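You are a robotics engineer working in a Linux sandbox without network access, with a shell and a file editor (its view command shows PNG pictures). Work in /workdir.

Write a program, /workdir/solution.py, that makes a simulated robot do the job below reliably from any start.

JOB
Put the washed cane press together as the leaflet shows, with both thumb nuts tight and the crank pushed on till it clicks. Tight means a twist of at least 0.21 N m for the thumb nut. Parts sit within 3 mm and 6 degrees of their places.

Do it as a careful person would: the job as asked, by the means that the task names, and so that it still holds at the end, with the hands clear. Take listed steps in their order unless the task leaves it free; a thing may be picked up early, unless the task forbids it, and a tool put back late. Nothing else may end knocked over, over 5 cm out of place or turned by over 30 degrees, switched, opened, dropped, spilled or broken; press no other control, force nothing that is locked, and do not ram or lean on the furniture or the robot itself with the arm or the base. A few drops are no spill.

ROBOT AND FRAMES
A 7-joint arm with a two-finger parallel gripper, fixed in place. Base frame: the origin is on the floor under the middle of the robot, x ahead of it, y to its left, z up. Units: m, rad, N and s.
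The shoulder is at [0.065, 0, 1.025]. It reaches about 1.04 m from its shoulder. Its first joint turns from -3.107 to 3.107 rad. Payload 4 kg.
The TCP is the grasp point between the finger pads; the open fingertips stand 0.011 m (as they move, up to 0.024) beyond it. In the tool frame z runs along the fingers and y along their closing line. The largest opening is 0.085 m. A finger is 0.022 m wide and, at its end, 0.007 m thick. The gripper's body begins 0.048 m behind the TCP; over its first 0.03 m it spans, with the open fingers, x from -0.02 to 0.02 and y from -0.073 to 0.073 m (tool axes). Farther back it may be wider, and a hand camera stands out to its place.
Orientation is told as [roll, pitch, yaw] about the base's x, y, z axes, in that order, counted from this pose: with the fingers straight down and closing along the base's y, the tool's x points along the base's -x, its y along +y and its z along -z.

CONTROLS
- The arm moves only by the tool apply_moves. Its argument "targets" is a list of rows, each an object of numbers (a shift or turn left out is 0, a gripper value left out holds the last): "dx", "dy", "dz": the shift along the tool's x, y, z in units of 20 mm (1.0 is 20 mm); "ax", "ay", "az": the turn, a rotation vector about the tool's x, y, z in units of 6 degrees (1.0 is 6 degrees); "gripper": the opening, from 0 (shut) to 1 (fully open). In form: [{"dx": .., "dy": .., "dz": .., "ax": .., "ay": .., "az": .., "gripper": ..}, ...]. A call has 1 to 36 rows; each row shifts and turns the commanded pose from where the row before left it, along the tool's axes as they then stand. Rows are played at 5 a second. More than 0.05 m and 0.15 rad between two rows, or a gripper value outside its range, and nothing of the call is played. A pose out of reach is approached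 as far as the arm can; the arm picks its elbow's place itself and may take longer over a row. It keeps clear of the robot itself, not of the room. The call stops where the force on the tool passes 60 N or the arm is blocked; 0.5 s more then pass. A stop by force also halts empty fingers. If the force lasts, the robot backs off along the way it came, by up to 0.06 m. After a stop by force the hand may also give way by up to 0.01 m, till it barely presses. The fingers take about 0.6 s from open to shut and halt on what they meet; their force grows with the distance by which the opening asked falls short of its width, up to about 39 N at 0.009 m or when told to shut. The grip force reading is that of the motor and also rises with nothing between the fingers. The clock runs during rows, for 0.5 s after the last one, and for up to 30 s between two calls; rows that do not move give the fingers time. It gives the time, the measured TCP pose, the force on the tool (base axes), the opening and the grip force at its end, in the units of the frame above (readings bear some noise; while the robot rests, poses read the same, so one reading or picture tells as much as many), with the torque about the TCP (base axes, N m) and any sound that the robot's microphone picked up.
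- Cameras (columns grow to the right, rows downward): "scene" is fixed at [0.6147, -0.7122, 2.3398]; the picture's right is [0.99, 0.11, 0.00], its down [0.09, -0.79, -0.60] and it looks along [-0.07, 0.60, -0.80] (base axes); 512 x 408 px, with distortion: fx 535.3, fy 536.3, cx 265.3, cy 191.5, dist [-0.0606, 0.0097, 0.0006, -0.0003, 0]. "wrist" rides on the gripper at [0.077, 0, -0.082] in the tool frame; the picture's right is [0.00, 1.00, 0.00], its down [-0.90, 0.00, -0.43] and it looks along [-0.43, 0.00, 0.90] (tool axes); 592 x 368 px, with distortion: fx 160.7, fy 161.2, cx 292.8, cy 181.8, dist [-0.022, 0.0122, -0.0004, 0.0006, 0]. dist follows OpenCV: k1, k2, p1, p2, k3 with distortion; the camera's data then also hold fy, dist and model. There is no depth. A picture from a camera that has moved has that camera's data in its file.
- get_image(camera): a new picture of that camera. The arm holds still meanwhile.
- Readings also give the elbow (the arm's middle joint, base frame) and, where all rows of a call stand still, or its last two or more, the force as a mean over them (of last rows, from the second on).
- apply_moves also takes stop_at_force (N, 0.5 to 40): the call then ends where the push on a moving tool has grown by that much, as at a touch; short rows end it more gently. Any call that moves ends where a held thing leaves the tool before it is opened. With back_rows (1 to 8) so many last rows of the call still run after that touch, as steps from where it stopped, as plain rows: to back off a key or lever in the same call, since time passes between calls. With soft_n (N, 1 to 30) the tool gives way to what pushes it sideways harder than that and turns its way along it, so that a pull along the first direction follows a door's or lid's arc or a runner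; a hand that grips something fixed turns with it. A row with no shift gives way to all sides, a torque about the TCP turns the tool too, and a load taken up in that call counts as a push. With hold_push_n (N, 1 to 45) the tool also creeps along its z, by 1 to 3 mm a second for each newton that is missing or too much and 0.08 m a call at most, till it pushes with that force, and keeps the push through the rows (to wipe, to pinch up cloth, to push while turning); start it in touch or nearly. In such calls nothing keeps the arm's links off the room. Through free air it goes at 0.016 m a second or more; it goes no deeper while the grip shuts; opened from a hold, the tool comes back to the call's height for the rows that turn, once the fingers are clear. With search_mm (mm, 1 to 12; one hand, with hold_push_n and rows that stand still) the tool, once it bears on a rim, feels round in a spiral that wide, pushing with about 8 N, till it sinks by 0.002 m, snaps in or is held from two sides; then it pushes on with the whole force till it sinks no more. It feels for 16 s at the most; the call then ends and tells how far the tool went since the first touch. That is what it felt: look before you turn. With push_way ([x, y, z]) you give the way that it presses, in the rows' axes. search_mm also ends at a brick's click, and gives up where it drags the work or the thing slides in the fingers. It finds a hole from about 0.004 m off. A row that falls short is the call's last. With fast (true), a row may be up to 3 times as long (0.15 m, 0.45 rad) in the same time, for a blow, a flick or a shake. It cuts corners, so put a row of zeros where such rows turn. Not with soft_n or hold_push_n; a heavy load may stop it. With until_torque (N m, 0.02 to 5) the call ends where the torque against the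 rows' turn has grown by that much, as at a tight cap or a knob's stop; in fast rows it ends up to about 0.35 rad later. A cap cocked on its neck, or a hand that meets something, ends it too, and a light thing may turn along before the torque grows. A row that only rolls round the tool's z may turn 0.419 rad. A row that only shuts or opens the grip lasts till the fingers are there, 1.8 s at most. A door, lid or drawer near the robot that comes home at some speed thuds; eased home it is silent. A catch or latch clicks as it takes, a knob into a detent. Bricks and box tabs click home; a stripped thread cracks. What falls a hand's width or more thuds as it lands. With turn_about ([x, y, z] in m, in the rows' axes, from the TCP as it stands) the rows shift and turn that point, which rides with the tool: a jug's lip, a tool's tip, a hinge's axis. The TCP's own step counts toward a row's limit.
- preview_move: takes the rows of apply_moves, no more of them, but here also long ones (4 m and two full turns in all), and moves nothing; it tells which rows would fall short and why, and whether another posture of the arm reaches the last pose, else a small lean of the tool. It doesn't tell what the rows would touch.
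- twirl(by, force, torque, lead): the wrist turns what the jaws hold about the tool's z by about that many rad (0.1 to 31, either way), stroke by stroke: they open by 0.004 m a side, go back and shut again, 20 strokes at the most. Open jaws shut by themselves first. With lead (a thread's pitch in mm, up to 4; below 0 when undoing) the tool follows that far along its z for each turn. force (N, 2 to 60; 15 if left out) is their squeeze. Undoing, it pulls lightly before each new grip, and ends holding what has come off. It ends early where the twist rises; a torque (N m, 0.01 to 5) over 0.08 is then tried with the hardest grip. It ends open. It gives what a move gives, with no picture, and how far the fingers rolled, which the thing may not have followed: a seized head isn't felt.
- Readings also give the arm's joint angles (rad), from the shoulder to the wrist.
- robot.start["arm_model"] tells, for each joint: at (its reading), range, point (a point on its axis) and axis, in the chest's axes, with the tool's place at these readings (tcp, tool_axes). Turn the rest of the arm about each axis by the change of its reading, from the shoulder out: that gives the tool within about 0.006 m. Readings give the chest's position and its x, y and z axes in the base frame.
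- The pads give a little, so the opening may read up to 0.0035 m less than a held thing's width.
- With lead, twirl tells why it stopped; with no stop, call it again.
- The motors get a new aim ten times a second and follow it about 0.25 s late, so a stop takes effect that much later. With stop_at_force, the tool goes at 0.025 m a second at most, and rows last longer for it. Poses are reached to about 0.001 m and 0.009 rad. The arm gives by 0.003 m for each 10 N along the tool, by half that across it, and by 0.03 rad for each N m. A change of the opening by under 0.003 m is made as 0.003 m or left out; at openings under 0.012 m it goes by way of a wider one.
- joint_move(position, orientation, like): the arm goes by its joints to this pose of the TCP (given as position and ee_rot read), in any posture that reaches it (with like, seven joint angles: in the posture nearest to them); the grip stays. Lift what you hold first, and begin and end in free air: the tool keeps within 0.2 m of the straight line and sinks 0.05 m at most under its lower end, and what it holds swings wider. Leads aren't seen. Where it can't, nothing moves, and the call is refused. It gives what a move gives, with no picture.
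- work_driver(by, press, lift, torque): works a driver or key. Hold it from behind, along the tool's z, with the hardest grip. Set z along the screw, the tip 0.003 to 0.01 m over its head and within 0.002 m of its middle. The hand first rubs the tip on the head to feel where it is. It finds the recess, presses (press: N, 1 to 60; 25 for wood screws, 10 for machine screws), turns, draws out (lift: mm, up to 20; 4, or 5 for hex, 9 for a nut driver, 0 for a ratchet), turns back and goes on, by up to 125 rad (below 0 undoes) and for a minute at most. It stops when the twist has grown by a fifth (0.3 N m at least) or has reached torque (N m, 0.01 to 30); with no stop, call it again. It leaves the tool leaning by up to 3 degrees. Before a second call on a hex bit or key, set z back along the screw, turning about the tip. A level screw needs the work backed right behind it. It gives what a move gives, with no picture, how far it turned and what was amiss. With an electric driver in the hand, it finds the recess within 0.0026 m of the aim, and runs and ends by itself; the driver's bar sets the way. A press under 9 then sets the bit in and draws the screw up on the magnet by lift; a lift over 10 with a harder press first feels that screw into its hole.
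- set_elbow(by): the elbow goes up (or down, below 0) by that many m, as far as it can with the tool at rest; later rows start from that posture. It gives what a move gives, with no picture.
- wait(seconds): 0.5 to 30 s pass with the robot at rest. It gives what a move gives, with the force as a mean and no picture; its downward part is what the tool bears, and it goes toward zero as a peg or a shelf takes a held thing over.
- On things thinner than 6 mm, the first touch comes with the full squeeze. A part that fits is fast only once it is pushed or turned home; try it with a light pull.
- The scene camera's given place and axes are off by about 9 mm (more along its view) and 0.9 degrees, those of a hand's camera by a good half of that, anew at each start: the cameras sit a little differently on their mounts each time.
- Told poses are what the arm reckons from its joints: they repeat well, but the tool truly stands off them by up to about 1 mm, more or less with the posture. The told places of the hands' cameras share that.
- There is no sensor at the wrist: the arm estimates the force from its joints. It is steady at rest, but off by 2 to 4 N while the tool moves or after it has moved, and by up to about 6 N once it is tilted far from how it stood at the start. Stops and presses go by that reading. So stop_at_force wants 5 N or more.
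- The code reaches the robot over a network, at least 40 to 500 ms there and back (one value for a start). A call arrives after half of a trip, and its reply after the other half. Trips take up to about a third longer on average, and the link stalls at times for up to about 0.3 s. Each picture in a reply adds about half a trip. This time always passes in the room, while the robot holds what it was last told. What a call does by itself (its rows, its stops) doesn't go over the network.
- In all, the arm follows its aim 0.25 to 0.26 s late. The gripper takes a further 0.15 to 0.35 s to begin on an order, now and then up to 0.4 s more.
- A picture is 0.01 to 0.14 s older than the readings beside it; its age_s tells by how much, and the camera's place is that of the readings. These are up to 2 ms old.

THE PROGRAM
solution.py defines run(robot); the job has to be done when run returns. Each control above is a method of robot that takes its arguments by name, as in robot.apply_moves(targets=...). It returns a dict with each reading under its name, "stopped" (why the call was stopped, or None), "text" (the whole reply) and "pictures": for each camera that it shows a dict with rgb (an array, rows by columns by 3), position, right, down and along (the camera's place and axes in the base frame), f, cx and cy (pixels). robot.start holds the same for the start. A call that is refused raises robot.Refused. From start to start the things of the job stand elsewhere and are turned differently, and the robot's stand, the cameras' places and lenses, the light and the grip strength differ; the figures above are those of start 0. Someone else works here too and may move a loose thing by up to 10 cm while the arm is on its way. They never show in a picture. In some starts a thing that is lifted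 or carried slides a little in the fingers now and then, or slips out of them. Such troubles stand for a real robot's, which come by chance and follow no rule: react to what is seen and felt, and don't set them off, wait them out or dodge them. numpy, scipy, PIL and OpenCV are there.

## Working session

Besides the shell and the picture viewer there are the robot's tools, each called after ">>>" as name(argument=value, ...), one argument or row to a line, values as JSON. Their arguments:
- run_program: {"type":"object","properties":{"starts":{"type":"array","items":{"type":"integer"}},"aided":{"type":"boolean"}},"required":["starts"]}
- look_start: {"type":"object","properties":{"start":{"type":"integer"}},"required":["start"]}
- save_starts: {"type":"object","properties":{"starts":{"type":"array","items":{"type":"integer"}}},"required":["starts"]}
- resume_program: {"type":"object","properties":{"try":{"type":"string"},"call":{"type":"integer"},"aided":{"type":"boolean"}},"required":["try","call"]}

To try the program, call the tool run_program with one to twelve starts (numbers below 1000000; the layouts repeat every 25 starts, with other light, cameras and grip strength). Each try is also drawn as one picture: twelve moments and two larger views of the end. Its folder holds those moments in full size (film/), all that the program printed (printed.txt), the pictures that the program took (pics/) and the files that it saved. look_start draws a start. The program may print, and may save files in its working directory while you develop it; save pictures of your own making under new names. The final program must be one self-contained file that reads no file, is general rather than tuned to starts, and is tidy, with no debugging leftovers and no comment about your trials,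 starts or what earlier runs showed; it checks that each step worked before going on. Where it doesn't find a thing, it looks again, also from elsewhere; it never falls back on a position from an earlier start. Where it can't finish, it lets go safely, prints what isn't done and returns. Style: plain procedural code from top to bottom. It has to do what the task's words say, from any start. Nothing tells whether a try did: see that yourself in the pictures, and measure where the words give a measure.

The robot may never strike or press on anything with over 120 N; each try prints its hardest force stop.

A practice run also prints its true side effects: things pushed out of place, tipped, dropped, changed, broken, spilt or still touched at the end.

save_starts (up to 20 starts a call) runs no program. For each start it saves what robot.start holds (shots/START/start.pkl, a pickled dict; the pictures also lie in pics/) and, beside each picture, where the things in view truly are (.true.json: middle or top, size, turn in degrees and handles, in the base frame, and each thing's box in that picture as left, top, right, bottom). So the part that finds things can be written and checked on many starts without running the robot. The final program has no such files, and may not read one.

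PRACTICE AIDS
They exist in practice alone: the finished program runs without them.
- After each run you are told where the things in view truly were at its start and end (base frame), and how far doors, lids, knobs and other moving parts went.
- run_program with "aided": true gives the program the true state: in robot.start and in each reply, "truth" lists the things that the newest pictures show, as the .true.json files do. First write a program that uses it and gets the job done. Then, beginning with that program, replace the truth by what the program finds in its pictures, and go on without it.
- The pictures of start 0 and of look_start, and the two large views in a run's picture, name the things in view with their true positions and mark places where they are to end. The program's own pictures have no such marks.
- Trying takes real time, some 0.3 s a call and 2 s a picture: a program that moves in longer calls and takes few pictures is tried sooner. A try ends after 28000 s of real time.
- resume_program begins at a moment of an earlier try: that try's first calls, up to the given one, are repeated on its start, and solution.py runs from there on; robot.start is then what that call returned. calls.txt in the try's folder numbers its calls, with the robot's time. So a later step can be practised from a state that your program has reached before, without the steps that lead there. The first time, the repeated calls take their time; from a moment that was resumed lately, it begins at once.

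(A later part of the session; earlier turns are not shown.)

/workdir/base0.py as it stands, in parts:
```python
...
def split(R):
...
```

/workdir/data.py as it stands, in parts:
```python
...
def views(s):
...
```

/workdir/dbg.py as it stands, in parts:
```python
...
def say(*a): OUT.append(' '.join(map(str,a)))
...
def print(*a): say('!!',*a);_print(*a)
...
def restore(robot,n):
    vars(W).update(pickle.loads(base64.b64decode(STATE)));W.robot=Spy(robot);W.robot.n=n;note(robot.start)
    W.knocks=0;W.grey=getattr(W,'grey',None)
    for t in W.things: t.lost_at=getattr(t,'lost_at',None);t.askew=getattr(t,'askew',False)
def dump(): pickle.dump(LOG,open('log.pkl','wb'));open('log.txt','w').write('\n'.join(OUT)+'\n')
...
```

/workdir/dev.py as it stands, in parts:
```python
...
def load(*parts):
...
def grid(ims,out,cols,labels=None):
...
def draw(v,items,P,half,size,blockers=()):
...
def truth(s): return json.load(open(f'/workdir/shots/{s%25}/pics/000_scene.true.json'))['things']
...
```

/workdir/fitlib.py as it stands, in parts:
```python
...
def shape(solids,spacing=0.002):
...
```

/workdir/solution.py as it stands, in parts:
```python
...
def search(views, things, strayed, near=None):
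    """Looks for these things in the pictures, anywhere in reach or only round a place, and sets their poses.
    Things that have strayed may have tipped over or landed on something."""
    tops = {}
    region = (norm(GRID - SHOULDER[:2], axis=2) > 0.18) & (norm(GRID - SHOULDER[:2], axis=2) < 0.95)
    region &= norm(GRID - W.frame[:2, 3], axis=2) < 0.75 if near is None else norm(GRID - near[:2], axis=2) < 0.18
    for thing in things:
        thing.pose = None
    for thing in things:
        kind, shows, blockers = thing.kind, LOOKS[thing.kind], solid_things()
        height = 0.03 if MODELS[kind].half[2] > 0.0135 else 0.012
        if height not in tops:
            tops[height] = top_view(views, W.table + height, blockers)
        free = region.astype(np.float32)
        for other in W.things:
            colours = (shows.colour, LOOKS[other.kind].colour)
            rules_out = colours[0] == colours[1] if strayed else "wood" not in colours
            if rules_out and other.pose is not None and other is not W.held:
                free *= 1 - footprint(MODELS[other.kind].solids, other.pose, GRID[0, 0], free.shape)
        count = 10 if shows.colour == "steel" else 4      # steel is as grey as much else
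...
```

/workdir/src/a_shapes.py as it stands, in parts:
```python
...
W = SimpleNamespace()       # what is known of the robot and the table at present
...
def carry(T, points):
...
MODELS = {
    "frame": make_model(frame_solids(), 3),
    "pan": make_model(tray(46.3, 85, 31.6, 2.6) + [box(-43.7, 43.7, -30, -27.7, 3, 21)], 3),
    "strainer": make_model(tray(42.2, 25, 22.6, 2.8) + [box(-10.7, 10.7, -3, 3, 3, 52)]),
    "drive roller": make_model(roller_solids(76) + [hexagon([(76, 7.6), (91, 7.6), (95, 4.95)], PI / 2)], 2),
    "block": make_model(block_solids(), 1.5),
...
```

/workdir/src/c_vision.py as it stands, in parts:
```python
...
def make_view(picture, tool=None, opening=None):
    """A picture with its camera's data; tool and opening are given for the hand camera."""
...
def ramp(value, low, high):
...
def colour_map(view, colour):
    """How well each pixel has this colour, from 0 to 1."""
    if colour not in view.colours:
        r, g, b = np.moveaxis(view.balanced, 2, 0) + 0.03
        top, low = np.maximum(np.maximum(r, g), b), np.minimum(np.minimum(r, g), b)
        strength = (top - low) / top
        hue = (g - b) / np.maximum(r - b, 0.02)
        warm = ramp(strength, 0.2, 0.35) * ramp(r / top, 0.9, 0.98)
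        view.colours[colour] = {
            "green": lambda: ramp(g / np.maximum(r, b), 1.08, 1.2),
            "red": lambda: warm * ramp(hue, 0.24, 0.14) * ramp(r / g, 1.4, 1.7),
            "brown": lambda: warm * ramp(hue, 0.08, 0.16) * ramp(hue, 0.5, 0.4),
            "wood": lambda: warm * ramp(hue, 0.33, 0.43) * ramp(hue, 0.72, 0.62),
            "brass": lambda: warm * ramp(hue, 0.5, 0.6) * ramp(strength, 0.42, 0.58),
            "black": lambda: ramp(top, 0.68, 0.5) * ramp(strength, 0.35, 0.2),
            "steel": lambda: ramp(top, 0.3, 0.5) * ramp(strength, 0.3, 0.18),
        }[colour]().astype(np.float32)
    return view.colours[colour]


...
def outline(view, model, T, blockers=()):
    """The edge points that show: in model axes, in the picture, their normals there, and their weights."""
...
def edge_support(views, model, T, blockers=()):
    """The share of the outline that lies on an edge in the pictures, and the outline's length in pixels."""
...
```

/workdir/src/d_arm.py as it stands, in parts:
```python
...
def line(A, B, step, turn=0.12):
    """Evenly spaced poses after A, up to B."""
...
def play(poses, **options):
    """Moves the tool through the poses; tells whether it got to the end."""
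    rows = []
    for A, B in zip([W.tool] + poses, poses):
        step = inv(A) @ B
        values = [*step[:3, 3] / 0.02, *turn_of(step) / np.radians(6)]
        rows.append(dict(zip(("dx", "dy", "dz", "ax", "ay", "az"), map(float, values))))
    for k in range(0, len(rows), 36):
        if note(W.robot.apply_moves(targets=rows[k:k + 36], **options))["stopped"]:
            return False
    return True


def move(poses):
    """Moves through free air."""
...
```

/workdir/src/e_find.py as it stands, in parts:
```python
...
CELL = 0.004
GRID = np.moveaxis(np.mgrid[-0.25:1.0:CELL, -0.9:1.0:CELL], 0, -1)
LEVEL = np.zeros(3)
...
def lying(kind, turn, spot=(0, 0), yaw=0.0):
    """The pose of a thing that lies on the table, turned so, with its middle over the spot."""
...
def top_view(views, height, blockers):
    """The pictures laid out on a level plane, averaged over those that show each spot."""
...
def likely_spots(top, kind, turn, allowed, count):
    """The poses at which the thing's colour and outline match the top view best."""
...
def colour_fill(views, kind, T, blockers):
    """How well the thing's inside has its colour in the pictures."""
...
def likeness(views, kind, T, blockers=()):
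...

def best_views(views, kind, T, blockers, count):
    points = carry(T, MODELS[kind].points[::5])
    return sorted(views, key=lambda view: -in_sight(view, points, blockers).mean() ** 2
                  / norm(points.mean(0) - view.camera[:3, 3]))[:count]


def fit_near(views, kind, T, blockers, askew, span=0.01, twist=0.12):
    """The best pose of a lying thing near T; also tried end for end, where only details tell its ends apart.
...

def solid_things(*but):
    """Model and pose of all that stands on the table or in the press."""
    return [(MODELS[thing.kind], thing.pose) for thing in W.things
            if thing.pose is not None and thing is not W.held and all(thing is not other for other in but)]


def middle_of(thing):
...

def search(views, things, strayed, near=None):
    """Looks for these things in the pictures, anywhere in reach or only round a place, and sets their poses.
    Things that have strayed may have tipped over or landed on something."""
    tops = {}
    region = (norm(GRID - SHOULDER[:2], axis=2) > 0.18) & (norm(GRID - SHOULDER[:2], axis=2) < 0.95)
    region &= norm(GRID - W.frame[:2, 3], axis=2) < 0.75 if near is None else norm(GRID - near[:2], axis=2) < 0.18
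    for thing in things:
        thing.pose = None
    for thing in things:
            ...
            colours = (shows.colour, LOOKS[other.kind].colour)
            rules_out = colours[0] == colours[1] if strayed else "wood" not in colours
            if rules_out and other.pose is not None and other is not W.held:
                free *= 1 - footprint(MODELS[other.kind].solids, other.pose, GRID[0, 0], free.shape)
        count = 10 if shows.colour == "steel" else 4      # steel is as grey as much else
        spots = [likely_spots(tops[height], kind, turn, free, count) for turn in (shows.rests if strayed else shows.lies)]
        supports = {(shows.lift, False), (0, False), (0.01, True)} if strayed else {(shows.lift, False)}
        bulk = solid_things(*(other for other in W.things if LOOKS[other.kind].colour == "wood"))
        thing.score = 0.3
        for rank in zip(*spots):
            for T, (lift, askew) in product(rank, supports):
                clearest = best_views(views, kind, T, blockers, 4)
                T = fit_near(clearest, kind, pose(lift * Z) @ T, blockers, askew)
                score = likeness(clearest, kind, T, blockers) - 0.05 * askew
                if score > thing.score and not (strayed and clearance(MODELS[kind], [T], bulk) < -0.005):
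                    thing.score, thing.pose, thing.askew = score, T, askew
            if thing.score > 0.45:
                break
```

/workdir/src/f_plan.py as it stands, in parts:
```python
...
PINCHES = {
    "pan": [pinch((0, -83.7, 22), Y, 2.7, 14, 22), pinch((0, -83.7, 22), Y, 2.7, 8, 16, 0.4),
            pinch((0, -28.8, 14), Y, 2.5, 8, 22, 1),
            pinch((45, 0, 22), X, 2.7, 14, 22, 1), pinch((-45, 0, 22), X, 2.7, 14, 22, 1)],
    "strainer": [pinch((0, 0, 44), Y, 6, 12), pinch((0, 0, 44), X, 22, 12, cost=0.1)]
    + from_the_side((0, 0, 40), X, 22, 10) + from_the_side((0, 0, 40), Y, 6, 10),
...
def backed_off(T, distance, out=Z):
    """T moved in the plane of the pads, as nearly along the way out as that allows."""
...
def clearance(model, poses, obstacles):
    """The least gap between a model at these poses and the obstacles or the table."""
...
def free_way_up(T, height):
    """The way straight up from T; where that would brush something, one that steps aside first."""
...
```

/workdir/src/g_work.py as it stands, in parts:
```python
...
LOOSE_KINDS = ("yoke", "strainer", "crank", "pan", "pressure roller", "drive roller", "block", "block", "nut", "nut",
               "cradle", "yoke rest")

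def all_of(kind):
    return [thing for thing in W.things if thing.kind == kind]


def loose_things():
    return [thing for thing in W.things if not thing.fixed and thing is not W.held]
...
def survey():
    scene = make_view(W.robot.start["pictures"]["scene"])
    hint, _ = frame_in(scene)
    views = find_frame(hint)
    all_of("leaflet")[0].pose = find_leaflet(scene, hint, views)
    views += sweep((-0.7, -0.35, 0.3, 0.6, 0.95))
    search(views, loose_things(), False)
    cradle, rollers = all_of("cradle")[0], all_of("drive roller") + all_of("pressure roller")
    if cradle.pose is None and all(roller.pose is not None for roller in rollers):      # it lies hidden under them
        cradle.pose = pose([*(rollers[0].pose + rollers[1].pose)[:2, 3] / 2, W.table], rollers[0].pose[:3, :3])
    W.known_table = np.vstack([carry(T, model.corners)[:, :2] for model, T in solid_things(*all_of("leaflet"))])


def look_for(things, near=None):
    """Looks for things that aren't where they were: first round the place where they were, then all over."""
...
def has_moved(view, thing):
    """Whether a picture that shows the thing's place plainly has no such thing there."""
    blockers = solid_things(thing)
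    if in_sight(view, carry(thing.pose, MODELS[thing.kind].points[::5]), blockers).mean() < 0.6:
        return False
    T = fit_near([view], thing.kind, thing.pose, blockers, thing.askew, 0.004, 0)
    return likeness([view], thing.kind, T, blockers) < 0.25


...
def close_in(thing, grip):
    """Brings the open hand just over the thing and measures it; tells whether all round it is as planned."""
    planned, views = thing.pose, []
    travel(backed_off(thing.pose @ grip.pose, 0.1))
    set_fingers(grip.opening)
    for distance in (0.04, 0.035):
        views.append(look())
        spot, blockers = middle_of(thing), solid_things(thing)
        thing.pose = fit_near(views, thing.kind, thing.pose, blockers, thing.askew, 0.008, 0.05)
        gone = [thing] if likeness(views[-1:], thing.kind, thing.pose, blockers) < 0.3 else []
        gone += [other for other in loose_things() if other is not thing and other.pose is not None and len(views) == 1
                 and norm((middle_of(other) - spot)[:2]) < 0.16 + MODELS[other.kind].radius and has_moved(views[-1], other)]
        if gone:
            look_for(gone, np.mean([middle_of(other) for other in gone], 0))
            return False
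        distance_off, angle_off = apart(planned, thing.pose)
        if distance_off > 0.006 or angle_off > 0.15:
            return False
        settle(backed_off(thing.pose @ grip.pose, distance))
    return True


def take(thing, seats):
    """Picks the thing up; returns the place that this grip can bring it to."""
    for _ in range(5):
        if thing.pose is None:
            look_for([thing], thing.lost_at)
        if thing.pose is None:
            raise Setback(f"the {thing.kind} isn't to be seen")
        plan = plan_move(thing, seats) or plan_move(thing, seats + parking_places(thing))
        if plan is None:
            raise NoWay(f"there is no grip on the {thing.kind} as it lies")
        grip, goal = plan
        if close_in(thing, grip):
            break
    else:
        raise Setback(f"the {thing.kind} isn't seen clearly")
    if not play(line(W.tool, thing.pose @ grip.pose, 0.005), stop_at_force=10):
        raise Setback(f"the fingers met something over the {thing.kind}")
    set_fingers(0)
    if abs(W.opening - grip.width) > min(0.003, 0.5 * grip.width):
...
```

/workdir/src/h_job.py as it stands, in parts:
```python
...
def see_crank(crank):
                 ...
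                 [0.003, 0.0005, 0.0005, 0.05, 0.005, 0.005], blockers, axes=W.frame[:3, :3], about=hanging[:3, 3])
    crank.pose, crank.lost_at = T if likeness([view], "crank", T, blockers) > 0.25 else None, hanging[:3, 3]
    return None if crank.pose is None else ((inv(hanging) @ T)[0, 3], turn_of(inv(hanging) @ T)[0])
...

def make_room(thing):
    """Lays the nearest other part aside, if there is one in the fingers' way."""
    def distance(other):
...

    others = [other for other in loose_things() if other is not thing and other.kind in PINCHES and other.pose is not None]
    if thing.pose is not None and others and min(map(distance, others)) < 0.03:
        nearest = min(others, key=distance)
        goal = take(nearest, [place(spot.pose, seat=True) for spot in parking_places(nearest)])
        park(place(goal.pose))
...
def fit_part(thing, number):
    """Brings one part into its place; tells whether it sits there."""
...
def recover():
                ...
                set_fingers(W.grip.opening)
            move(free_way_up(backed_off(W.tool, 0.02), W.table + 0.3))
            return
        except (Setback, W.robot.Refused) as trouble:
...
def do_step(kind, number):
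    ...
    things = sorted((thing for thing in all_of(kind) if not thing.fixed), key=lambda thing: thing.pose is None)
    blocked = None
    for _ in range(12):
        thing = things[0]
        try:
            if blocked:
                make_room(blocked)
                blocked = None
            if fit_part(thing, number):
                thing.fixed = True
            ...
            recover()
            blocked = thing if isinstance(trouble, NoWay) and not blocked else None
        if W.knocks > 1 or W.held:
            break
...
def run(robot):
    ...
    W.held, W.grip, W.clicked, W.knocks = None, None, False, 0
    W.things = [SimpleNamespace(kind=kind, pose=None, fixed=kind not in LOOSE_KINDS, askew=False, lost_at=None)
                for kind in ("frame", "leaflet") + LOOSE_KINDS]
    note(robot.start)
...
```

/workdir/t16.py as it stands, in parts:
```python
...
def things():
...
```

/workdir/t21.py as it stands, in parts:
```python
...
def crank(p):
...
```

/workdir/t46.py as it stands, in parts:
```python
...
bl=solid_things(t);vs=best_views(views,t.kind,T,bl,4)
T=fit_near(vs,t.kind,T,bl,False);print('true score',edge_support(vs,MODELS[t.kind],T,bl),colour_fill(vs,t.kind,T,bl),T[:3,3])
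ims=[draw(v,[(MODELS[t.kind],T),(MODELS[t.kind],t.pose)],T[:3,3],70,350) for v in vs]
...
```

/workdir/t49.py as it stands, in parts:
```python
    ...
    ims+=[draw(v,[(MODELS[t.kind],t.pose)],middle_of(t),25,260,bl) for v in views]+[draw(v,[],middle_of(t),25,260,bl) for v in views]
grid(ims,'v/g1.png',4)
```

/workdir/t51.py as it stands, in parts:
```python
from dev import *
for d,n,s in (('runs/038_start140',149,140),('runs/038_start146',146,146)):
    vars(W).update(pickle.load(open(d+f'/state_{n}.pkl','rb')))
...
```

```bash
cd /workdir && python - <<'E'
def sub(f,a,b,n=1):
    s=open('src/'+f).read();assert s.count(a)==n,(f,a,s.count(a));open('src/'+f,'w').write(s.replace(a,b))
# duplicates
sub('e_find.py','''def search(views, things, strayed, near=None):''','''def is_its_twin(kind, T):
    """Whether what shows at this pose is the other thing of the kind, which has been found already."""
    middle = carry(T, MODELS[kind].middle)
    return any(norm(middle_of(other) - middle) < 0.018 for other in all_of(kind) if other.pose is not None)


def search(views, things, strayed, near=None):''')
sub('e_find.py','''        thing.score = 0.3
        for rank in zip(*spots):''','''        best, found = 0.3, None
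        for rank in zip(*spots):''')
sub('e_find.py','''                if score > thing.score and not (strayed and clearance(MODELS[kind], [T], bulk) < -0.005):
                    thing.score, thing.pose, thing.askew = score, T, askew
            if thing.score > 0.45:
                break
''','''                if score > best and not is_its_twin(kind, T):
                    if not strayed or clearance(MODELS[kind], [T], bulk) > -0.005:
                        best, found, thing.askew = score, T, askew
            if best > 0.45:
                break
        thing.pose = found
''')
sub('g_work.py','''def all_of(kind):
    return [thing for thing in W.things if thing.kind == kind]


''','')
sub('e_find.py','''def solid_things(*but):''','''def all_of(kind):
    return [thing for thing in W.things if thing.kind == kind]


def solid_things(*but):''')
# glare
sub('e_find.py','''def best_views(''','''def is_shown(view, kind, T, blockers):
    """Whether a picture has the thing at this pose; glare may take its colour, but not its outline."""
    return edge_support([view], MODELS[kind], T, blockers)[0] > 0.45 or likeness([view], kind, T, blockers) > 0.28


def best_views(''')
sub('g_work.py','''    return likeness([view], thing.kind, T, blockers) < 0.25
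''','''    return not is_shown(view, thing.kind, T, blockers)


def look_again(things):
    """Looks for these things afresh, from elsewhere, and marks those that are where they were thought to be."""
    middles = [middle_of(thing) for thing in things]
    look_for(things, np.mean(middles, 0))
    for thing, middle in zip(things, middles):
        thing.confirmed = thing.pose is not None and norm(middle_of(thing) - middle) < 0.004


def neighbours(thing, distance):
    """The other loose things that reach to within this distance of a thing's middle."""
    return [other for other in loose_things() if other is not thing and other.pose is not None
            and norm((middle_of(other) - middle_of(thing))[:2]) < distance + MODELS[other.kind].radius]
''')
sub('g_work.py','''        spot, blockers = middle_of(thing), solid_things(thing)
        thing.pose = fit_near(views, thing.kind, thing.pose, blockers, thing.askew, 0.008, 0.05)
        gone = [thing] if likeness(views[-1:], thing.kind, thing.pose, blockers) < 0.3 else []
        gone += [other for other in loose_things() if other is not thing and other.pose is not None and len(views) == 1
                 and norm((middle_of(other) - spot)[:2]) < 0.16 + MODELS[other.kind].radius and has_moved(views[-1], other)]
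        if gone:
            look_for(gone, np.mean([middle_of(other) for other in gone], 0))
            return False
''','''        blockers, gone = solid_things(thing), []
        T = fit_near(views, thing.kind, thing.pose, blockers, thing.askew, 0.008, 0.05)
        if is_shown(views[-1], thing.kind, T, blockers):
            thing.pose = T
        elif not thing.confirmed:
            gone.append(thing)
        if len(views) == 1:
            gone += [other for other in neighbours(thing, 0.16) if not other.confirmed and has_moved(views[0], other)]
        if gone:
            look_again(gone)
            return False
''')
sub('g_work.py','''    """Picks the thing up; returns the place that this grip can bring it to."""
    for _ in range(5):''','''    """Picks the thing up; returns the place that this grip can bring it to."""
    for other in W.things:
        other.confirmed = False
    for _ in range(5):''')
sub('h_job.py','''    crank.pose, crank.lost_at = T if likeness([view], "crank", T, blockers) > 0.25 else None, hanging[:3, 3]''','''    crank.pose, crank.lost_at = T if is_shown(view, "crank", T, blockers) else None, hanging[:3, 3]''')
# long steps
sub('d_arm.py','''    rows = []
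    for A, B in zip([W.tool] + poses, poses):
        step = inv(A) @ B''','''    rows, poses = [], [step for A, B in zip([W.tool] + poses, poses) for step in line(A, B, 0.045, 0.14)]
    for A, B in zip([W.tool] + poses, poses):
        step = inv(A) @ B''')
sub('h_job.py','''            move(free_way_up(backed_off(W.tool, 0.02), W.table + 0.3))
''','''            if W.tool[2, 3] < W.table + 0.29:
                move(free_way_up(backed_off(W.tool, 0.02), W.table + 0.3))
''')
# blocked: look again first, then make room
sub('h_job.py','''    others = [other for other in loose_things() if other is not thing and other.kind in PINCHES and other.pose is not None]
    if thing.pose is not None and others and min(map(distance, others)) < 0.03:
        nearest = min(others, key=distance)
''','''    others = [other for other in neighbours(thing, 0.15) if other.kind in PINCHES and distance(other) < 0.03]
    if others:
        nearest = min(others, key=distance)
''')
sub('h_job.py','''    blocked = None
    for _ in range(12):
        thing = things[0]
        try:
            if blocked:
                make_room(blocked)
                blocked = None
            if fit_part(thing, number):''','''    thing, remedy, blocks = things[0], None, 0
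    for _ in range(12):
        try:
            if remedy and thing.pose is not None:
                remedy(thing)
            remedy = None
            if fit_part(thing, number):''')
sub('h_job.py','''            blocked = thing if isinstance(trouble, NoWay) and not blocked else None
''','''            blocks += isinstance(trouble, NoWay)
            remedy = (make_room, look_round)[blocks % 2] if isinstance(trouble, NoWay) else None
''')
sub('h_job.py','''def make_room(thing):''','''def look_round(thing):
    """Looks afresh at a thing that can't be got at, and at all that lies near it."""
    look_again([thing] + neighbours(thing, 0.1))


def make_room(thing):''')
sub('h_job.py','fixed=kind not in LOOSE_KINDS, askew=False, lost_at=None)\n                for kind','fixed=kind not in LOOSE_KINDS, askew=False, confirmed=False,\n                                lost_at=None) for kind')
E
grep -n "\.score" src/*.py dbg.py t38.py | cut -c1-160
```

```text
dbg.py:56:    old(views,things,strayed,near);say('  search',[getattr(v,'k',None) for v in views],near is not None,[(t.kind[:6]+'*'*t.askew,float(round(t.score,2
t38.py:19:        if t.kind=='block' or e>4 or t.score<.42:
t38.py:21:            out+=' | %s %.2f %.1fmm %.0f'%(t.kind,t.score,e,dy)
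```

```bash
cd /workdir && python - <<'E'
s=open('dbg.py').read()
s=s.replace("    old(views,things,strayed,near);say('  search'","    old(views,things,strayed,near)\n    for t in things: t.score=.3 if t.pose is None else likeness(best_views(views,t.kind,t.pose,solid_things(t),4),t.kind,t.pose,solid_things(t))\n    say('  search'")
s=s.replace("t.askew=getattr(t,'askew',False)","t.askew=getattr(t,'askew',False);t.confirmed=False")
open('dbg.py','w').write(s)
E
cat > t53.py <<'E'
from dev import *
from multiprocessing import Pool
NAME={'yoke':'top yoke','strainer':'pulp strainer','crank':'press crank','pan':'juice pan','block':'bearing block','nut':'thumb nut','cradle':'roller cradle'}
def one(d):
    s=int(d.split('start')[-1]);f=sorted(glob.glob(d+'/state_*.pkl'),key=lambda f:int(f.split('_')[-1][:-4]))[0]
    vars(W).update(pickle.load(open(f,'rb')));
    L=pickle.load(open(d+'/log.pkl','rb'));n=int(f.split('_')[-1][:-4])
    views=[make_view(l['pic'],l['tool'],l['opening']) for l in L[1:] if l['n']<=n]
    t0=time.time();search(views,loose_things(),False);out=d[5:]+' %.0fs'%(time.time()-t0);used=[]
    for t in loose_things():
        if t.pose is None: out+=' | %s NONE'%t.kind;continue
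        sc=likeness(best_views(views,t.kind,t.pose,solid_things(t),4),t.kind,t.pose,solid_things(t))
        ts=[q for q in truth(s) if q['name']==NAME.get(t.kind,t.kind) and q not in used]
        if not ts:
            if sc<.42: out+=' | %s %.2f ?'%(t.kind,sc)
            continue
        q=min(ts,key=lambda q:norm(q['centre']-middle_of(t)));e=norm(q['centre']-middle_of(t))*1e3
        if e<20: used.append(q)
        if e>4 or sc<.42: out+=' | %s %.2f %.1fmm'%(t.kind,sc,e)
    return out
if __name__=='__main__':
    ds=[d for a in sys.argv[1:] for d in sorted(glob.glob('runs/'+a+'*')) if glob.glob(d+'/state_3?.pkl') and glob.glob(d+'/log.pkl')]
    with Pool(2) as p:
        for o in p.imap(one,ds): print(o,flush=True)
E
timeout 570 python t53.py 037 038
```

```text
037_start130 22s
037_start131 29s
037_start132 26s
037_start133 29s
037_start134 30s | drive roller 0.41 1.6mm | cradle NONE
037_start135 26s
037_start136 33s
038_start137 26s | yoke rest 0.36 ?
038_start138 22s
038_start139 23s
038_start140 34s | block 0.37 1.1mm
038_start141 23s | cradle NONE
038_start142 28s | block 0.41 1.1mm | yoke rest 0.31 ?
038_start143 23s | cradle NONE
038_start144 24s
038_start145 29s
038_start146 29s | block NONE
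038_start147 24s | yoke rest NONE
038_start148 21s
```

```bash
cd /workdir && cat > t54.py <<'E'
from dev import *
ims=[]
for d,c,yaw in (('runs/038_start146',[.395,-.256,.758],178),('runs/038_start140',[.532,.221,.758],105)):
    f=sorted(glob.glob(d+'/state_*.pkl'),key=lambda f:int(f.split('_')[-1][:-4]))[0];vars(W).update(pickle.load(open(f,'rb')))
    L=pickle.load(open(d+'/log.pkl','rb'));views=[make_view(l['pic'],l['tool'],l['opening']) for l in L[1:11]]
    t=all_of('block')[1];t.pose=None;T=lying('block',LEVEL,np.array(c[:2]),np.radians(yaw))
    bl=solid_things(t);vs=best_views(views,t.kind,T,bl,4)
    T=fit_near(vs,t.kind,T,bl,False);print('true score',edge_support(vs,MODELS[t.kind],T,bl),colour_fill(vs,t.kind,T,bl),T[:3,3])
    ims+=[draw(v,[(MODELS[t.kind],T)],carry(T,MODELS['block'].middle),22,200) for v in vs]
    top=top_view(views,W.table+.03,[(MODELS[x.kind],x.pose) for x in W.things[:2]])
    c=((T[:2,3]-GRID[0,0])/CELL).astype(int)
    sl=(slice(max(c[0]-34,0),c[0]+34),slice(c[1]-34,c[1]+34))
    ims+=[cv2.resize(top.balanced[sl]*150,(200,200)),cv2.resize(np.dstack([colour_map(top,'brass')[sl]*255]*3),(200,200))]
    for S in likely_spots(top,t.kind,LEVEL,np.ones(GRID.shape[:2]),8): print(S[:3,3].round(3),end=' ')
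    print(top.balanced[c[0],c[1]],W.grey)
grid(ims,'v/g1.png',6)
E
python t54.py
```

```text
true score (np.float64(0.6923460701699824), np.float64(618.3423924632845)) 0.2222340897826191 [ 0.39522682 -0.255742    0.74003057]
[ 0.362 -0.34   0.74 ] [0.582 0.    0.74 ] [0.37  0.996 0.74 ] [0.418 0.192 0.74 ] [ 0.042 -0.584  0.74 ] [ 0.234 -0.324  0.74 ] [ 0.762 -0.352  0.74 ] [-0.058 -0.9    0.74 ] [1.3941972 1.3348962 1.0131717] [160.96893 162.8006  154.08435]
true score (np.float64(0.5158057171285376), np.float64(634.3718098628682)) 0.6052283174119342 [0.53134988 0.2201302  0.73950233]
[0.49  0.104 0.74 ] [0.53 0.22 0.74] [ 0.462 -0.032  0.74 ] [0.186 0.48  0.74 ] [0.222 0.388 0.74 ] [ 0.382 -0.096  0.74 ] [0.346 0.372 0.74 ] [0.334 0.388 0.74 ] [1.2237964 1.0450588 0.461428 ] [145.2626  133.10562 118.62971]
```

View /workdir/v/g1.png

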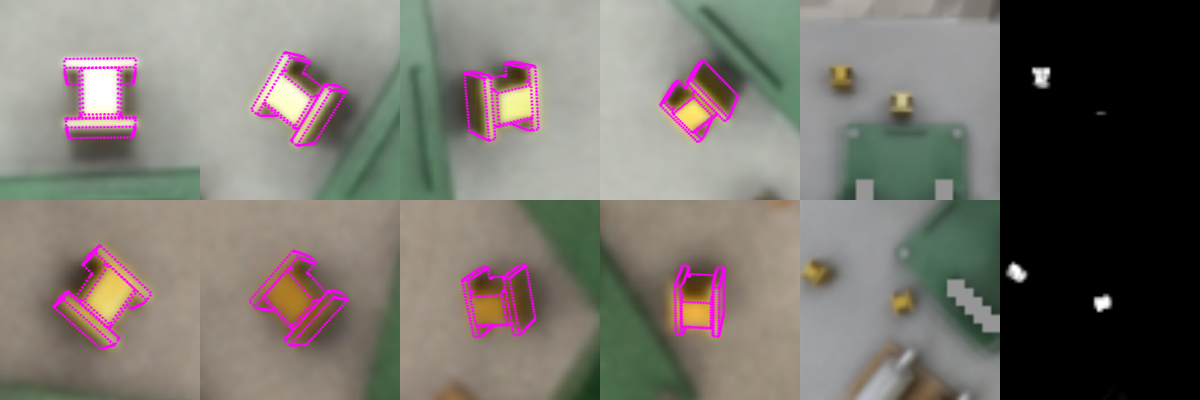

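```bash
cd /workdir && python - <<'E'
def sub(f,a,b,n=1):
    s=open('src/'+f).read();assert s.count(a)==n,(f,a,s.count(a));open('src/'+f,'w').write(s.replace(a,b))
sub('c_vision.py','''        view.colours[colour] = {''','''        glint = ramp(strength, 0.12, 0.24) * ramp(r / top, 0.9, 0.96) * ramp(hue, 0.66, 0.76) * ramp(top, 1.1, 1.3)
        view.colours[colour] = {''')
sub('c_vision.py','''"brass": lambda: warm * ramp(hue, 0.5, 0.6) * ramp(strength, 0.42, 0.58),''','''"brass": lambda: np.maximum(warm * ramp(hue, 0.5, 0.6) * ramp(strength, 0.42, 0.58), glint),''')
sub('g_work.py','''    search(views, loose_things(), False)
''','''    search(views, loose_things(), False)
    look_for([thing for thing in loose_things() if thing.kind in PINCHES])
''')
E
timeout 570 python t53.py 038 034 032
```

```text
038_start137 27s | yoke rest 0.36 ?
038_start138 28s
038_start139 23s
038_start140 33s | block 0.41 1.1mm
038_start141 22s | cradle NONE
038_start142 25s | yoke rest 0.31 ?
038_start143 21s | cradle NONE
038_start144 21s
038_start145 24s
038_start146 29s | block 0.40 0.6mm
038_start147 23s | yoke rest NONE
038_start148 24s
034_start124 22s
034_start125 23s
034_start126 23s | cradle NONE | yoke rest 0.32 ?
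034_start127 27s | drive roller 0.37 2.2mm | yoke rest NONE
034_start128 24s
034_start129 26s
032_start118 28s
032_start119 27s
032_start120 27s | pan 0.49 4.1mm
032_start121 31s
032_start122 27s | nut 0.34 9.2mm | yoke rest NONE
032_start123 24s
```

```bash
cd /workdir && python - <<'E'
def sub(f,a,b,n=1):
    s=open('src/'+f).read();assert s.count(a)==n,(f,a,s.count(a));open('src/'+f,'w').write(s.replace(a,b))
sub('g_work.py','''    middles = [middle_of(thing) for thing in things]
    look_for(things, np.mean(middles, 0))
    for thing, middle in zip(things, middles):
        thing.confirmed = thing.pose is not None and norm(middle_of(thing) - middle) < 0.004
''','''    for thing in things:
        thing.lost_at = middle_of(thing)
    look_for(things, np.mean([thing.lost_at for thing in things], 0))
    for thing in things:
        thing.confirmed = thing.pose is not None and norm(middle_of(thing) - thing.lost_at) < 0.004
''')
E
python build.py && python t45.py && python build.py dbg.py && python -c "import ast;ast.parse(open('solution.py').read());print('ok')"
```

```text
unused globals ['run']
attrs never read []
long lines []
1654 lines
ok
```

>>> run_program(
  starts=[140,146,148,149,150,151,152,153],
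)

```text
start 140: the program ran to its end; ended at 1461 s after 671 calls; force stops 0; side effects: none; picture: runs/039_start140/film.png
truly, at the start (base frame, m): juice pan middle [0.284, 0.348, 0.756], turned 130.0 degrees; pulp strainer middle [0.51, 0.525, 0.766], turned -106.0 degrees; drive roller middle [0.662, 0.186, 0.773], turned 109.0 degrees; bearing block middle [0.492, 0.101, 0.758], turned 57.0 degrees; bearing block middle [0.532, 0.221, 0.758], turned 105.0 degrees; pressure roller middle [0.709, 0.268, 0.773], turned 60.0 degrees; top yoke middle [0.181, 0.653, 0.77], turned 14.0 degrees; thumb nut middle [0.198, 0.387, 0.749], turned -48.0 degrees; thumb nut middle [0.178, 0.477, 0.749], turned -102.0 degrees; press crank middle [0.68, -0.013, 0.753], turned 28.0 degrees; yoke rest middle [0.207, 0.613, 0.752], turned -62.0 degrees
truly, at the end (base frame, m): juice pan middle [0.475, 0.332, 0.768], turned -45.0 degrees; pulp strainer middle [0.436, 0.292, 0.782], turned 135.0 degrees; drive roller middle [0.504, 0.345, 0.855], turned -135.0 degrees; bearing block middle [0.534, 0.314, 0.881], turned 135.0 degrees; pressure roller middle [0.495, 0.354, 0.908], turned -135.0 degrees; top yoke middle [0.495, 0.354, 0.945], turned -45.0 degrees; thumb nut middle [0.554, 0.334, 0.955], turned -67.0 degrees; thumb nut middle [0.436, 0.373, 0.955], turned -167.0 degrees; press crank middle [0.584, 0.266, 0.814], turned 45.0 degrees; roller cradle middle [0.679, 0.23, 0.749], turned -39.0 degrees; leaflet middle [0.899, 0.323, 0.873], turned -48.0 degrees
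Setback: the block doesn't go into its place
The press is put together.

start 146: the program ran to its end; ended at 1223 s after 557 calls; force stops 0; side effects: none; picture: runs/039_start146/film.png
truly, at the start (base frame, m): juice pan middle [0.446, -0.029, 0.756], turned -112.0 degrees; pulp strainer middle [0.721, -0.052, 0.766], turned -73.0 degrees; drive roller middle [0.56, -0.467, 0.773], turned 33.0 degrees; bearing block middle [0.395, -0.256, 0.758], turned 178.0 degrees; bearing block middle [0.358, -0.338, 0.758], turned 1.0 degrees; pressure roller middle [0.651, -0.494, 0.773], turned -16.0 degrees; top yoke middle [0.513, 0.218, 0.767], turned -178.0 degrees; thumb nut middle [0.581, 0.01, 0.749], turned -45.0 degrees; thumb nut middle [0.403, 0.189, 0.749], turned -70.0 degrees; press crank middle [0.499, -0.63, 0.753], turned -11.0 degrees
truly, at the end (base frame, m): juice pan middle [0.52, -0.25, 0.768], turned -90.0 degrees; pulp strainer middle [0.465, -0.251, 0.782], turned -90.0 degrees; drive roller middle [0.55, -0.263, 0.855], turned 180.0 degrees; bearing block middle [0.55, -0.194, 0.881], turned -90.0 degrees; bearing block middle [0.55, -0.305, 0.881], turned 90.0 degrees; pressure roller middle [0.55, -0.25, 0.908], turned 180.0 degrees; top yoke middle [0.551, -0.251, 0.945], turned 90.0 degrees; thumb nut middle [0.522, -0.195, 0.955], turned -86.0 degrees; thumb nut middle [0.578, -0.305, 0.955], turned -155.0 degrees; press crank middle [0.55, -0.375, 0.814], turned 179.0 degrees; roller cradle middle [0.607, -0.473, 0.749], turned -115.0 degrees; leaflet middle [0.838, -0.553, 0.873], turned -94.0 degrees
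The press is put together.

start 148: the program ran to its end; ended at 1285 s after 527 calls; force stops 0; side effects: none; picture: runs/039_start148/film.png
truly, at the start (base frame, m): juice pan middle [0.327, 0.36, 0.756], turned 107.0 degrees; pulp strainer middle [0.515, 0.326, 0.766], turned 165.0 degrees; drive roller middle [0.479, -0.041, 0.773], turned 47.0 degrees; bearing block middle [0.394, 0.015, 0.758], turned -28.0 degrees; bearing block middle [0.662, 0.239, 0.758], turned 1.0 degrees; pressure roller middle [0.574, -0.045, 0.773], turned -2.0 degrees; top yoke middle [0.355, 0.609, 0.767], turned -25.0 degrees; thumb nut middle [0.269, 0.144, 0.749], turned -136.0 degrees; thumb nut middle [0.494, 0.405, 0.749], turned -160.0 degrees; press crank middle [0.312, -0.081, 0.753], turned -14.0 degrees; yoke rest middle [0.51, 0.545, 0.752], turned -90.0 degrees
truly, at the end (base frame, m): juice pan middle [0.469, 0.201, 0.768], turned -90.0 degrees; pulp strainer middle [0.413, 0.202, 0.782], turned -90.0 degrees; drive roller middle [0.499, 0.187, 0.855], turned 180.0 degrees; bearing block middle [0.5, 0.145, 0.881], turned -90.0 degrees; pressure roller middle [0.501, 0.201, 0.908], turned 0.0 degrees; top yoke middle [0.501, 0.201, 0.945], turned 90.0 degrees; thumb nut middle [0.472, 0.255, 0.955], turned 170.0 degrees; thumb nut middle [0.528, 0.145, 0.955], turned 157.0 degrees; press crank middle [0.5, 0.075, 0.814], turned 0.0 degrees; roller cradle middle [0.526, -0.036, 0.749], turned -101.0 degrees; leaflet middle [0.742, -0.055, 0.873], turned -91.0 degrees
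The press is put together.

start 149: the program ran to its end; ended at 1138 s after 555 calls; force stops 0; side effects: none; picture: runs/039_start149/film.png
truly, at the start (base frame, m): juice pan middle [0.478, 0.387, 0.756], turned -45.0 degrees; pulp strainer middle [0.23, 0.335, 0.766], turned -127.0 degrees; drive roller middle [0.705, 0.15, 0.773], turned 94.0 degrees; bearing block middle [0.322, 0.213, 0.758], turned 40.0 degrees; bearing block middle [0.464, 0.057, 0.758], turned -51.0 degrees; pressure roller middle [0.773, 0.217, 0.773], turned 45.0 degrees; top yoke middle [0.382, 0.651, 0.766], turned 15.0 degrees; thumb nut middle [0.33, 0.273, 0.749], turned -61.0 degrees; thumb nut middle [0.117, 0.405, 0.749], turned 117.0 degrees; press crank middle [0.653, -0.063, 0.753], turned 46.0 degrees
truly, at the end (base frame, m): juice pan middle [0.545, 0.262, 0.768], turned -45.0 degrees; pulp strainer middle [0.506, 0.222, 0.782], turned 135.0 degrees; drive roller middle [0.575, 0.274, 0.855], turned -135.0 degrees; bearing block middle [0.604, 0.244, 0.881], turned -45.0 degrees; pressure roller middle [0.565, 0.284, 0.908], turned 45.0 degrees; top yoke middle [0.566, 0.283, 0.945], turned -45.0 degrees; thumb nut middle [0.507, 0.302, 0.955], turned -93.0 degrees; thumb nut middle [0.624, 0.264, 0.955], turned 32.0 degrees; press crank middle [0.655, 0.195, 0.814], turned 45.0 degrees; roller cradle middle [0.734, 0.188, 0.749], turned -54.0 degrees; leaflet middle [0.993, 0.262, 0.873], turned -47.0 degrees
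The press is put together.

start 150: the program ran to its end; ended at 1160 s after 523 calls; force stops 0; side effects: none; picture: runs/039_start150/film.png
truly, at the start (base frame, m): juice pan middle [0.111, 0.568, 0.756], turned 135.0 degrees; pulp strainer middle [0.457, 0.532, 0.766], turned 12.0 degrees; drive roller middle [0.697, 0.284, 0.773], turned 107.0 degrees; bearing block middle [0.556, 0.507, 0.758], turned -104.0 degrees; bearing block middle [0.391, 0.239, 0.758], turned 133.0 degrees; pressure roller middle [0.748, 0.364, 0.773], turned 58.0 degrees; top yoke middle [0.485, 0.722, 0.767], turned 95.0 degrees; thumb nut middle [0.377, 0.475, 0.749], turned 8.0 degrees; thumb nut middle [0.287, 0.471, 0.749], turned 112.0 degrees; press crank middle [0.638, 0.154, 0.753], turned 22.0 degrees
truly, at the end (base frame, m): juice pan middle [0.51, 0.367, 0.768], turned -45.0 degrees; pulp strainer middle [0.472, 0.328, 0.782], turned -45.0 degrees; drive roller middle [0.539, 0.38, 0.855], turned -135.0 degrees; bearing block middle [0.569, 0.35, 0.881], turned -45.0 degrees; bearing block middle [0.491, 0.428, 0.881], turned 135.0 degrees; pressure roller middle [0.53, 0.389, 0.908], turned -135.0 degrees; top yoke middle [0.53, 0.389, 0.945], turned -45.0 degrees; thumb nut middle [0.589, 0.37, 0.955], turned -12.0 degrees; thumb nut middle [0.472, 0.408, 0.955], turned 84.0 degrees; press crank middle [0.618, 0.3, 0.814], turned -135.0 degrees; roller cradle middle [0.716, 0.327, 0.749], turned -41.0 degrees; leaflet middle [0.92, 0.423, 0.873], turned -47.0 degrees
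The press is put together.

start 151: the program ran to its end; ended at 1384 s after 562 calls; force stops 0; side effects: none; picture: runs/039_start151/film.png
truly, at the start (base frame, m): juice pan middle [0.281, 0.4, 0.756], turned 114.0 degrees; pulp strainer middle [0.408, 0.521, 0.766], turned -178.0 degrees; drive roller middle [0.599, 0.192, 0.773], turned 88.0 degrees; bearing block middle [0.569, 0.039, 0.758], turned -158.0 degrees; bearing block middle [0.48, 0.146, 0.758], turned -130.0 degrees; pressure roller middle [0.673, 0.25, 0.773], turned 39.0 degrees; top yoke middle [0.274, 0.692, 0.771], turned -72.0 degrees; thumb nut middle [0.159, 0.587, 0.749], turned -44.0 degrees; thumb nut middle [0.236, 0.558, 0.749], turned -118.0 degrees; press crank middle [0.727, 0.036, 0.753], turned 74.0 degrees
truly, at the end (base frame, m): juice pan middle [0.511, 0.367, 0.768], turned -45.0 degrees; pulp strainer middle [0.472, 0.327, 0.782], turned 135.0 degrees; drive roller middle [0.54, 0.38, 0.855], turned -135.0 degrees; bearing block middle [0.491, 0.428, 0.881], turned -45.0 degrees; bearing block middle [0.569, 0.35, 0.881], turned -45.0 degrees; pressure roller middle [0.53, 0.389, 0.908], turned 45.0 degrees; top yoke middle [0.531, 0.388, 0.945], turned 135.0 degrees; thumb nut middle [0.589, 0.37, 0.955], turned -97.0 degrees; thumb nut middle [0.472, 0.408, 0.955], turned -141.0 degrees; press crank middle [0.618, 0.299, 0.814], turned -135.0 degrees; roller cradle middle [0.631, 0.226, 0.749], turned -60.0 degrees; leaflet middle [0.854, 0.389, 0.873], turned -58.0 degrees
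The press is put together.

start 152: the program ran to its end; ended at 1225 s after 553 calls; force stops 0; side effects: none; picture: runs/039_start152/film.png
truly, at the start (base frame, m): juice pan middle [0.356, 0.513, 0.756], turned 13.0 degrees; pulp strainer middle [0.46, 0.219, 0.766], turned -138.0 degrees; drive roller middle [0.496, -0.116, 0.773], turned 21.0 degrees; bearing block middle [0.343, 0.271, 0.758], turned -13.0 degrees; bearing block middle [0.645, 0.067, 0.758], turned 35.0 degrees; pressure roller middle [0.58, -0.161, 0.773], turned -27.0 degrees; top yoke middle [0.658, 0.339, 0.771], turned -116.0 degrees; thumb nut middle [0.45, 0.312, 0.749], turned 25.0 degrees; thumb nut middle [0.558, 0.209, 0.749], turned -60.0 degrees; press crank middle [0.345, -0.211, 0.753], turned -7.0 degrees
truly, at the end (base frame, m): juice pan middle [0.52, 0.05, 0.768], turned -90.0 degrees; pulp strainer middle [0.465, 0.049, 0.782], turned -90.0 degrees; drive roller middle [0.55, 0.037, 0.855], turned -180.0 degrees; bearing block middle [0.55, -0.005, 0.881], turned 90.0 degrees; pressure roller middle [0.549, 0.051, 0.908], turned 0.0 degrees; top yoke middle [0.55, 0.051, 0.945], turned -90.0 degrees; thumb nut middle [0.522, 0.105, 0.955], turned -24.0 degrees; thumb nut middle [0.578, -0.005, 0.955], turned -92.0 degrees; press crank middle [0.55, -0.075, 0.814], turned 179.0 degrees; roller cradle middle [0.541, -0.133, 0.749], turned -126.0 degrees; leaflet middle [0.847, -0.244, 0.873], turned -85.0 degrees
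The press is put together.

start 153: the program ran to its end; ended at 1205 s after 580 calls; force stops 0; side effects: none; picture: runs/039_start153/film.png
truly, at the start (base frame, m): juice pan middle [0.283, 0.298, 0.756], turned 79.0 degrees; pulp strainer middle [0.65, 0.504, 0.766], turned -117.0 degrees; drive roller middle [0.713, 0.156, 0.773], turned 118.0 degrees; bearing block middle [0.537, 0.173, 0.758], turned -15.0 degrees; bearing block middle [0.606, 0.077, 0.758], turned -27.0 degrees; pressure roller middle [0.747, 0.244, 0.773], turned 69.0 degrees; top yoke middle [0.377, 0.461, 0.767], turned 56.0 degrees; thumb nut middle [0.168, 0.515, 0.749], turned -51.0 degrees; thumb nut middle [0.08, 0.553, 0.749], turned 35.0 degrees; press crank middle [0.687, -0.049, 0.753], turned 43.0 degrees
truly, at the end (base frame, m): juice pan middle [0.51, 0.296, 0.768], turned -45.0 degrees; pulp strainer middle [0.471, 0.256, 0.782], turned 135.0 degrees; drive roller middle [0.539, 0.309, 0.855], turned -135.0 degrees; bearing block middle [0.491, 0.357, 0.881], turned 135.0 degrees; bearing block middle [0.569, 0.28, 0.881], turned -45.0 degrees; pressure roller middle [0.531, 0.319, 0.908], turned -135.0 degrees; top yoke middle [0.531, 0.318, 0.945], turned -45.0 degrees; thumb nut middle [0.589, 0.299, 0.955], turned -138.0 degrees; thumb nut middle [0.472, 0.337, 0.955], turned -24.0 degrees; press crank middle [0.619, 0.23, 0.814], turned 45.0 degrees; roller cradle middle [0.723, 0.202, 0.749], turned -30.0 degrees; leaflet middle [0.91, 0.351, 0.873], turned -43.0 degrees
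Setback: the yoke left the fingers
The press is put together.
```

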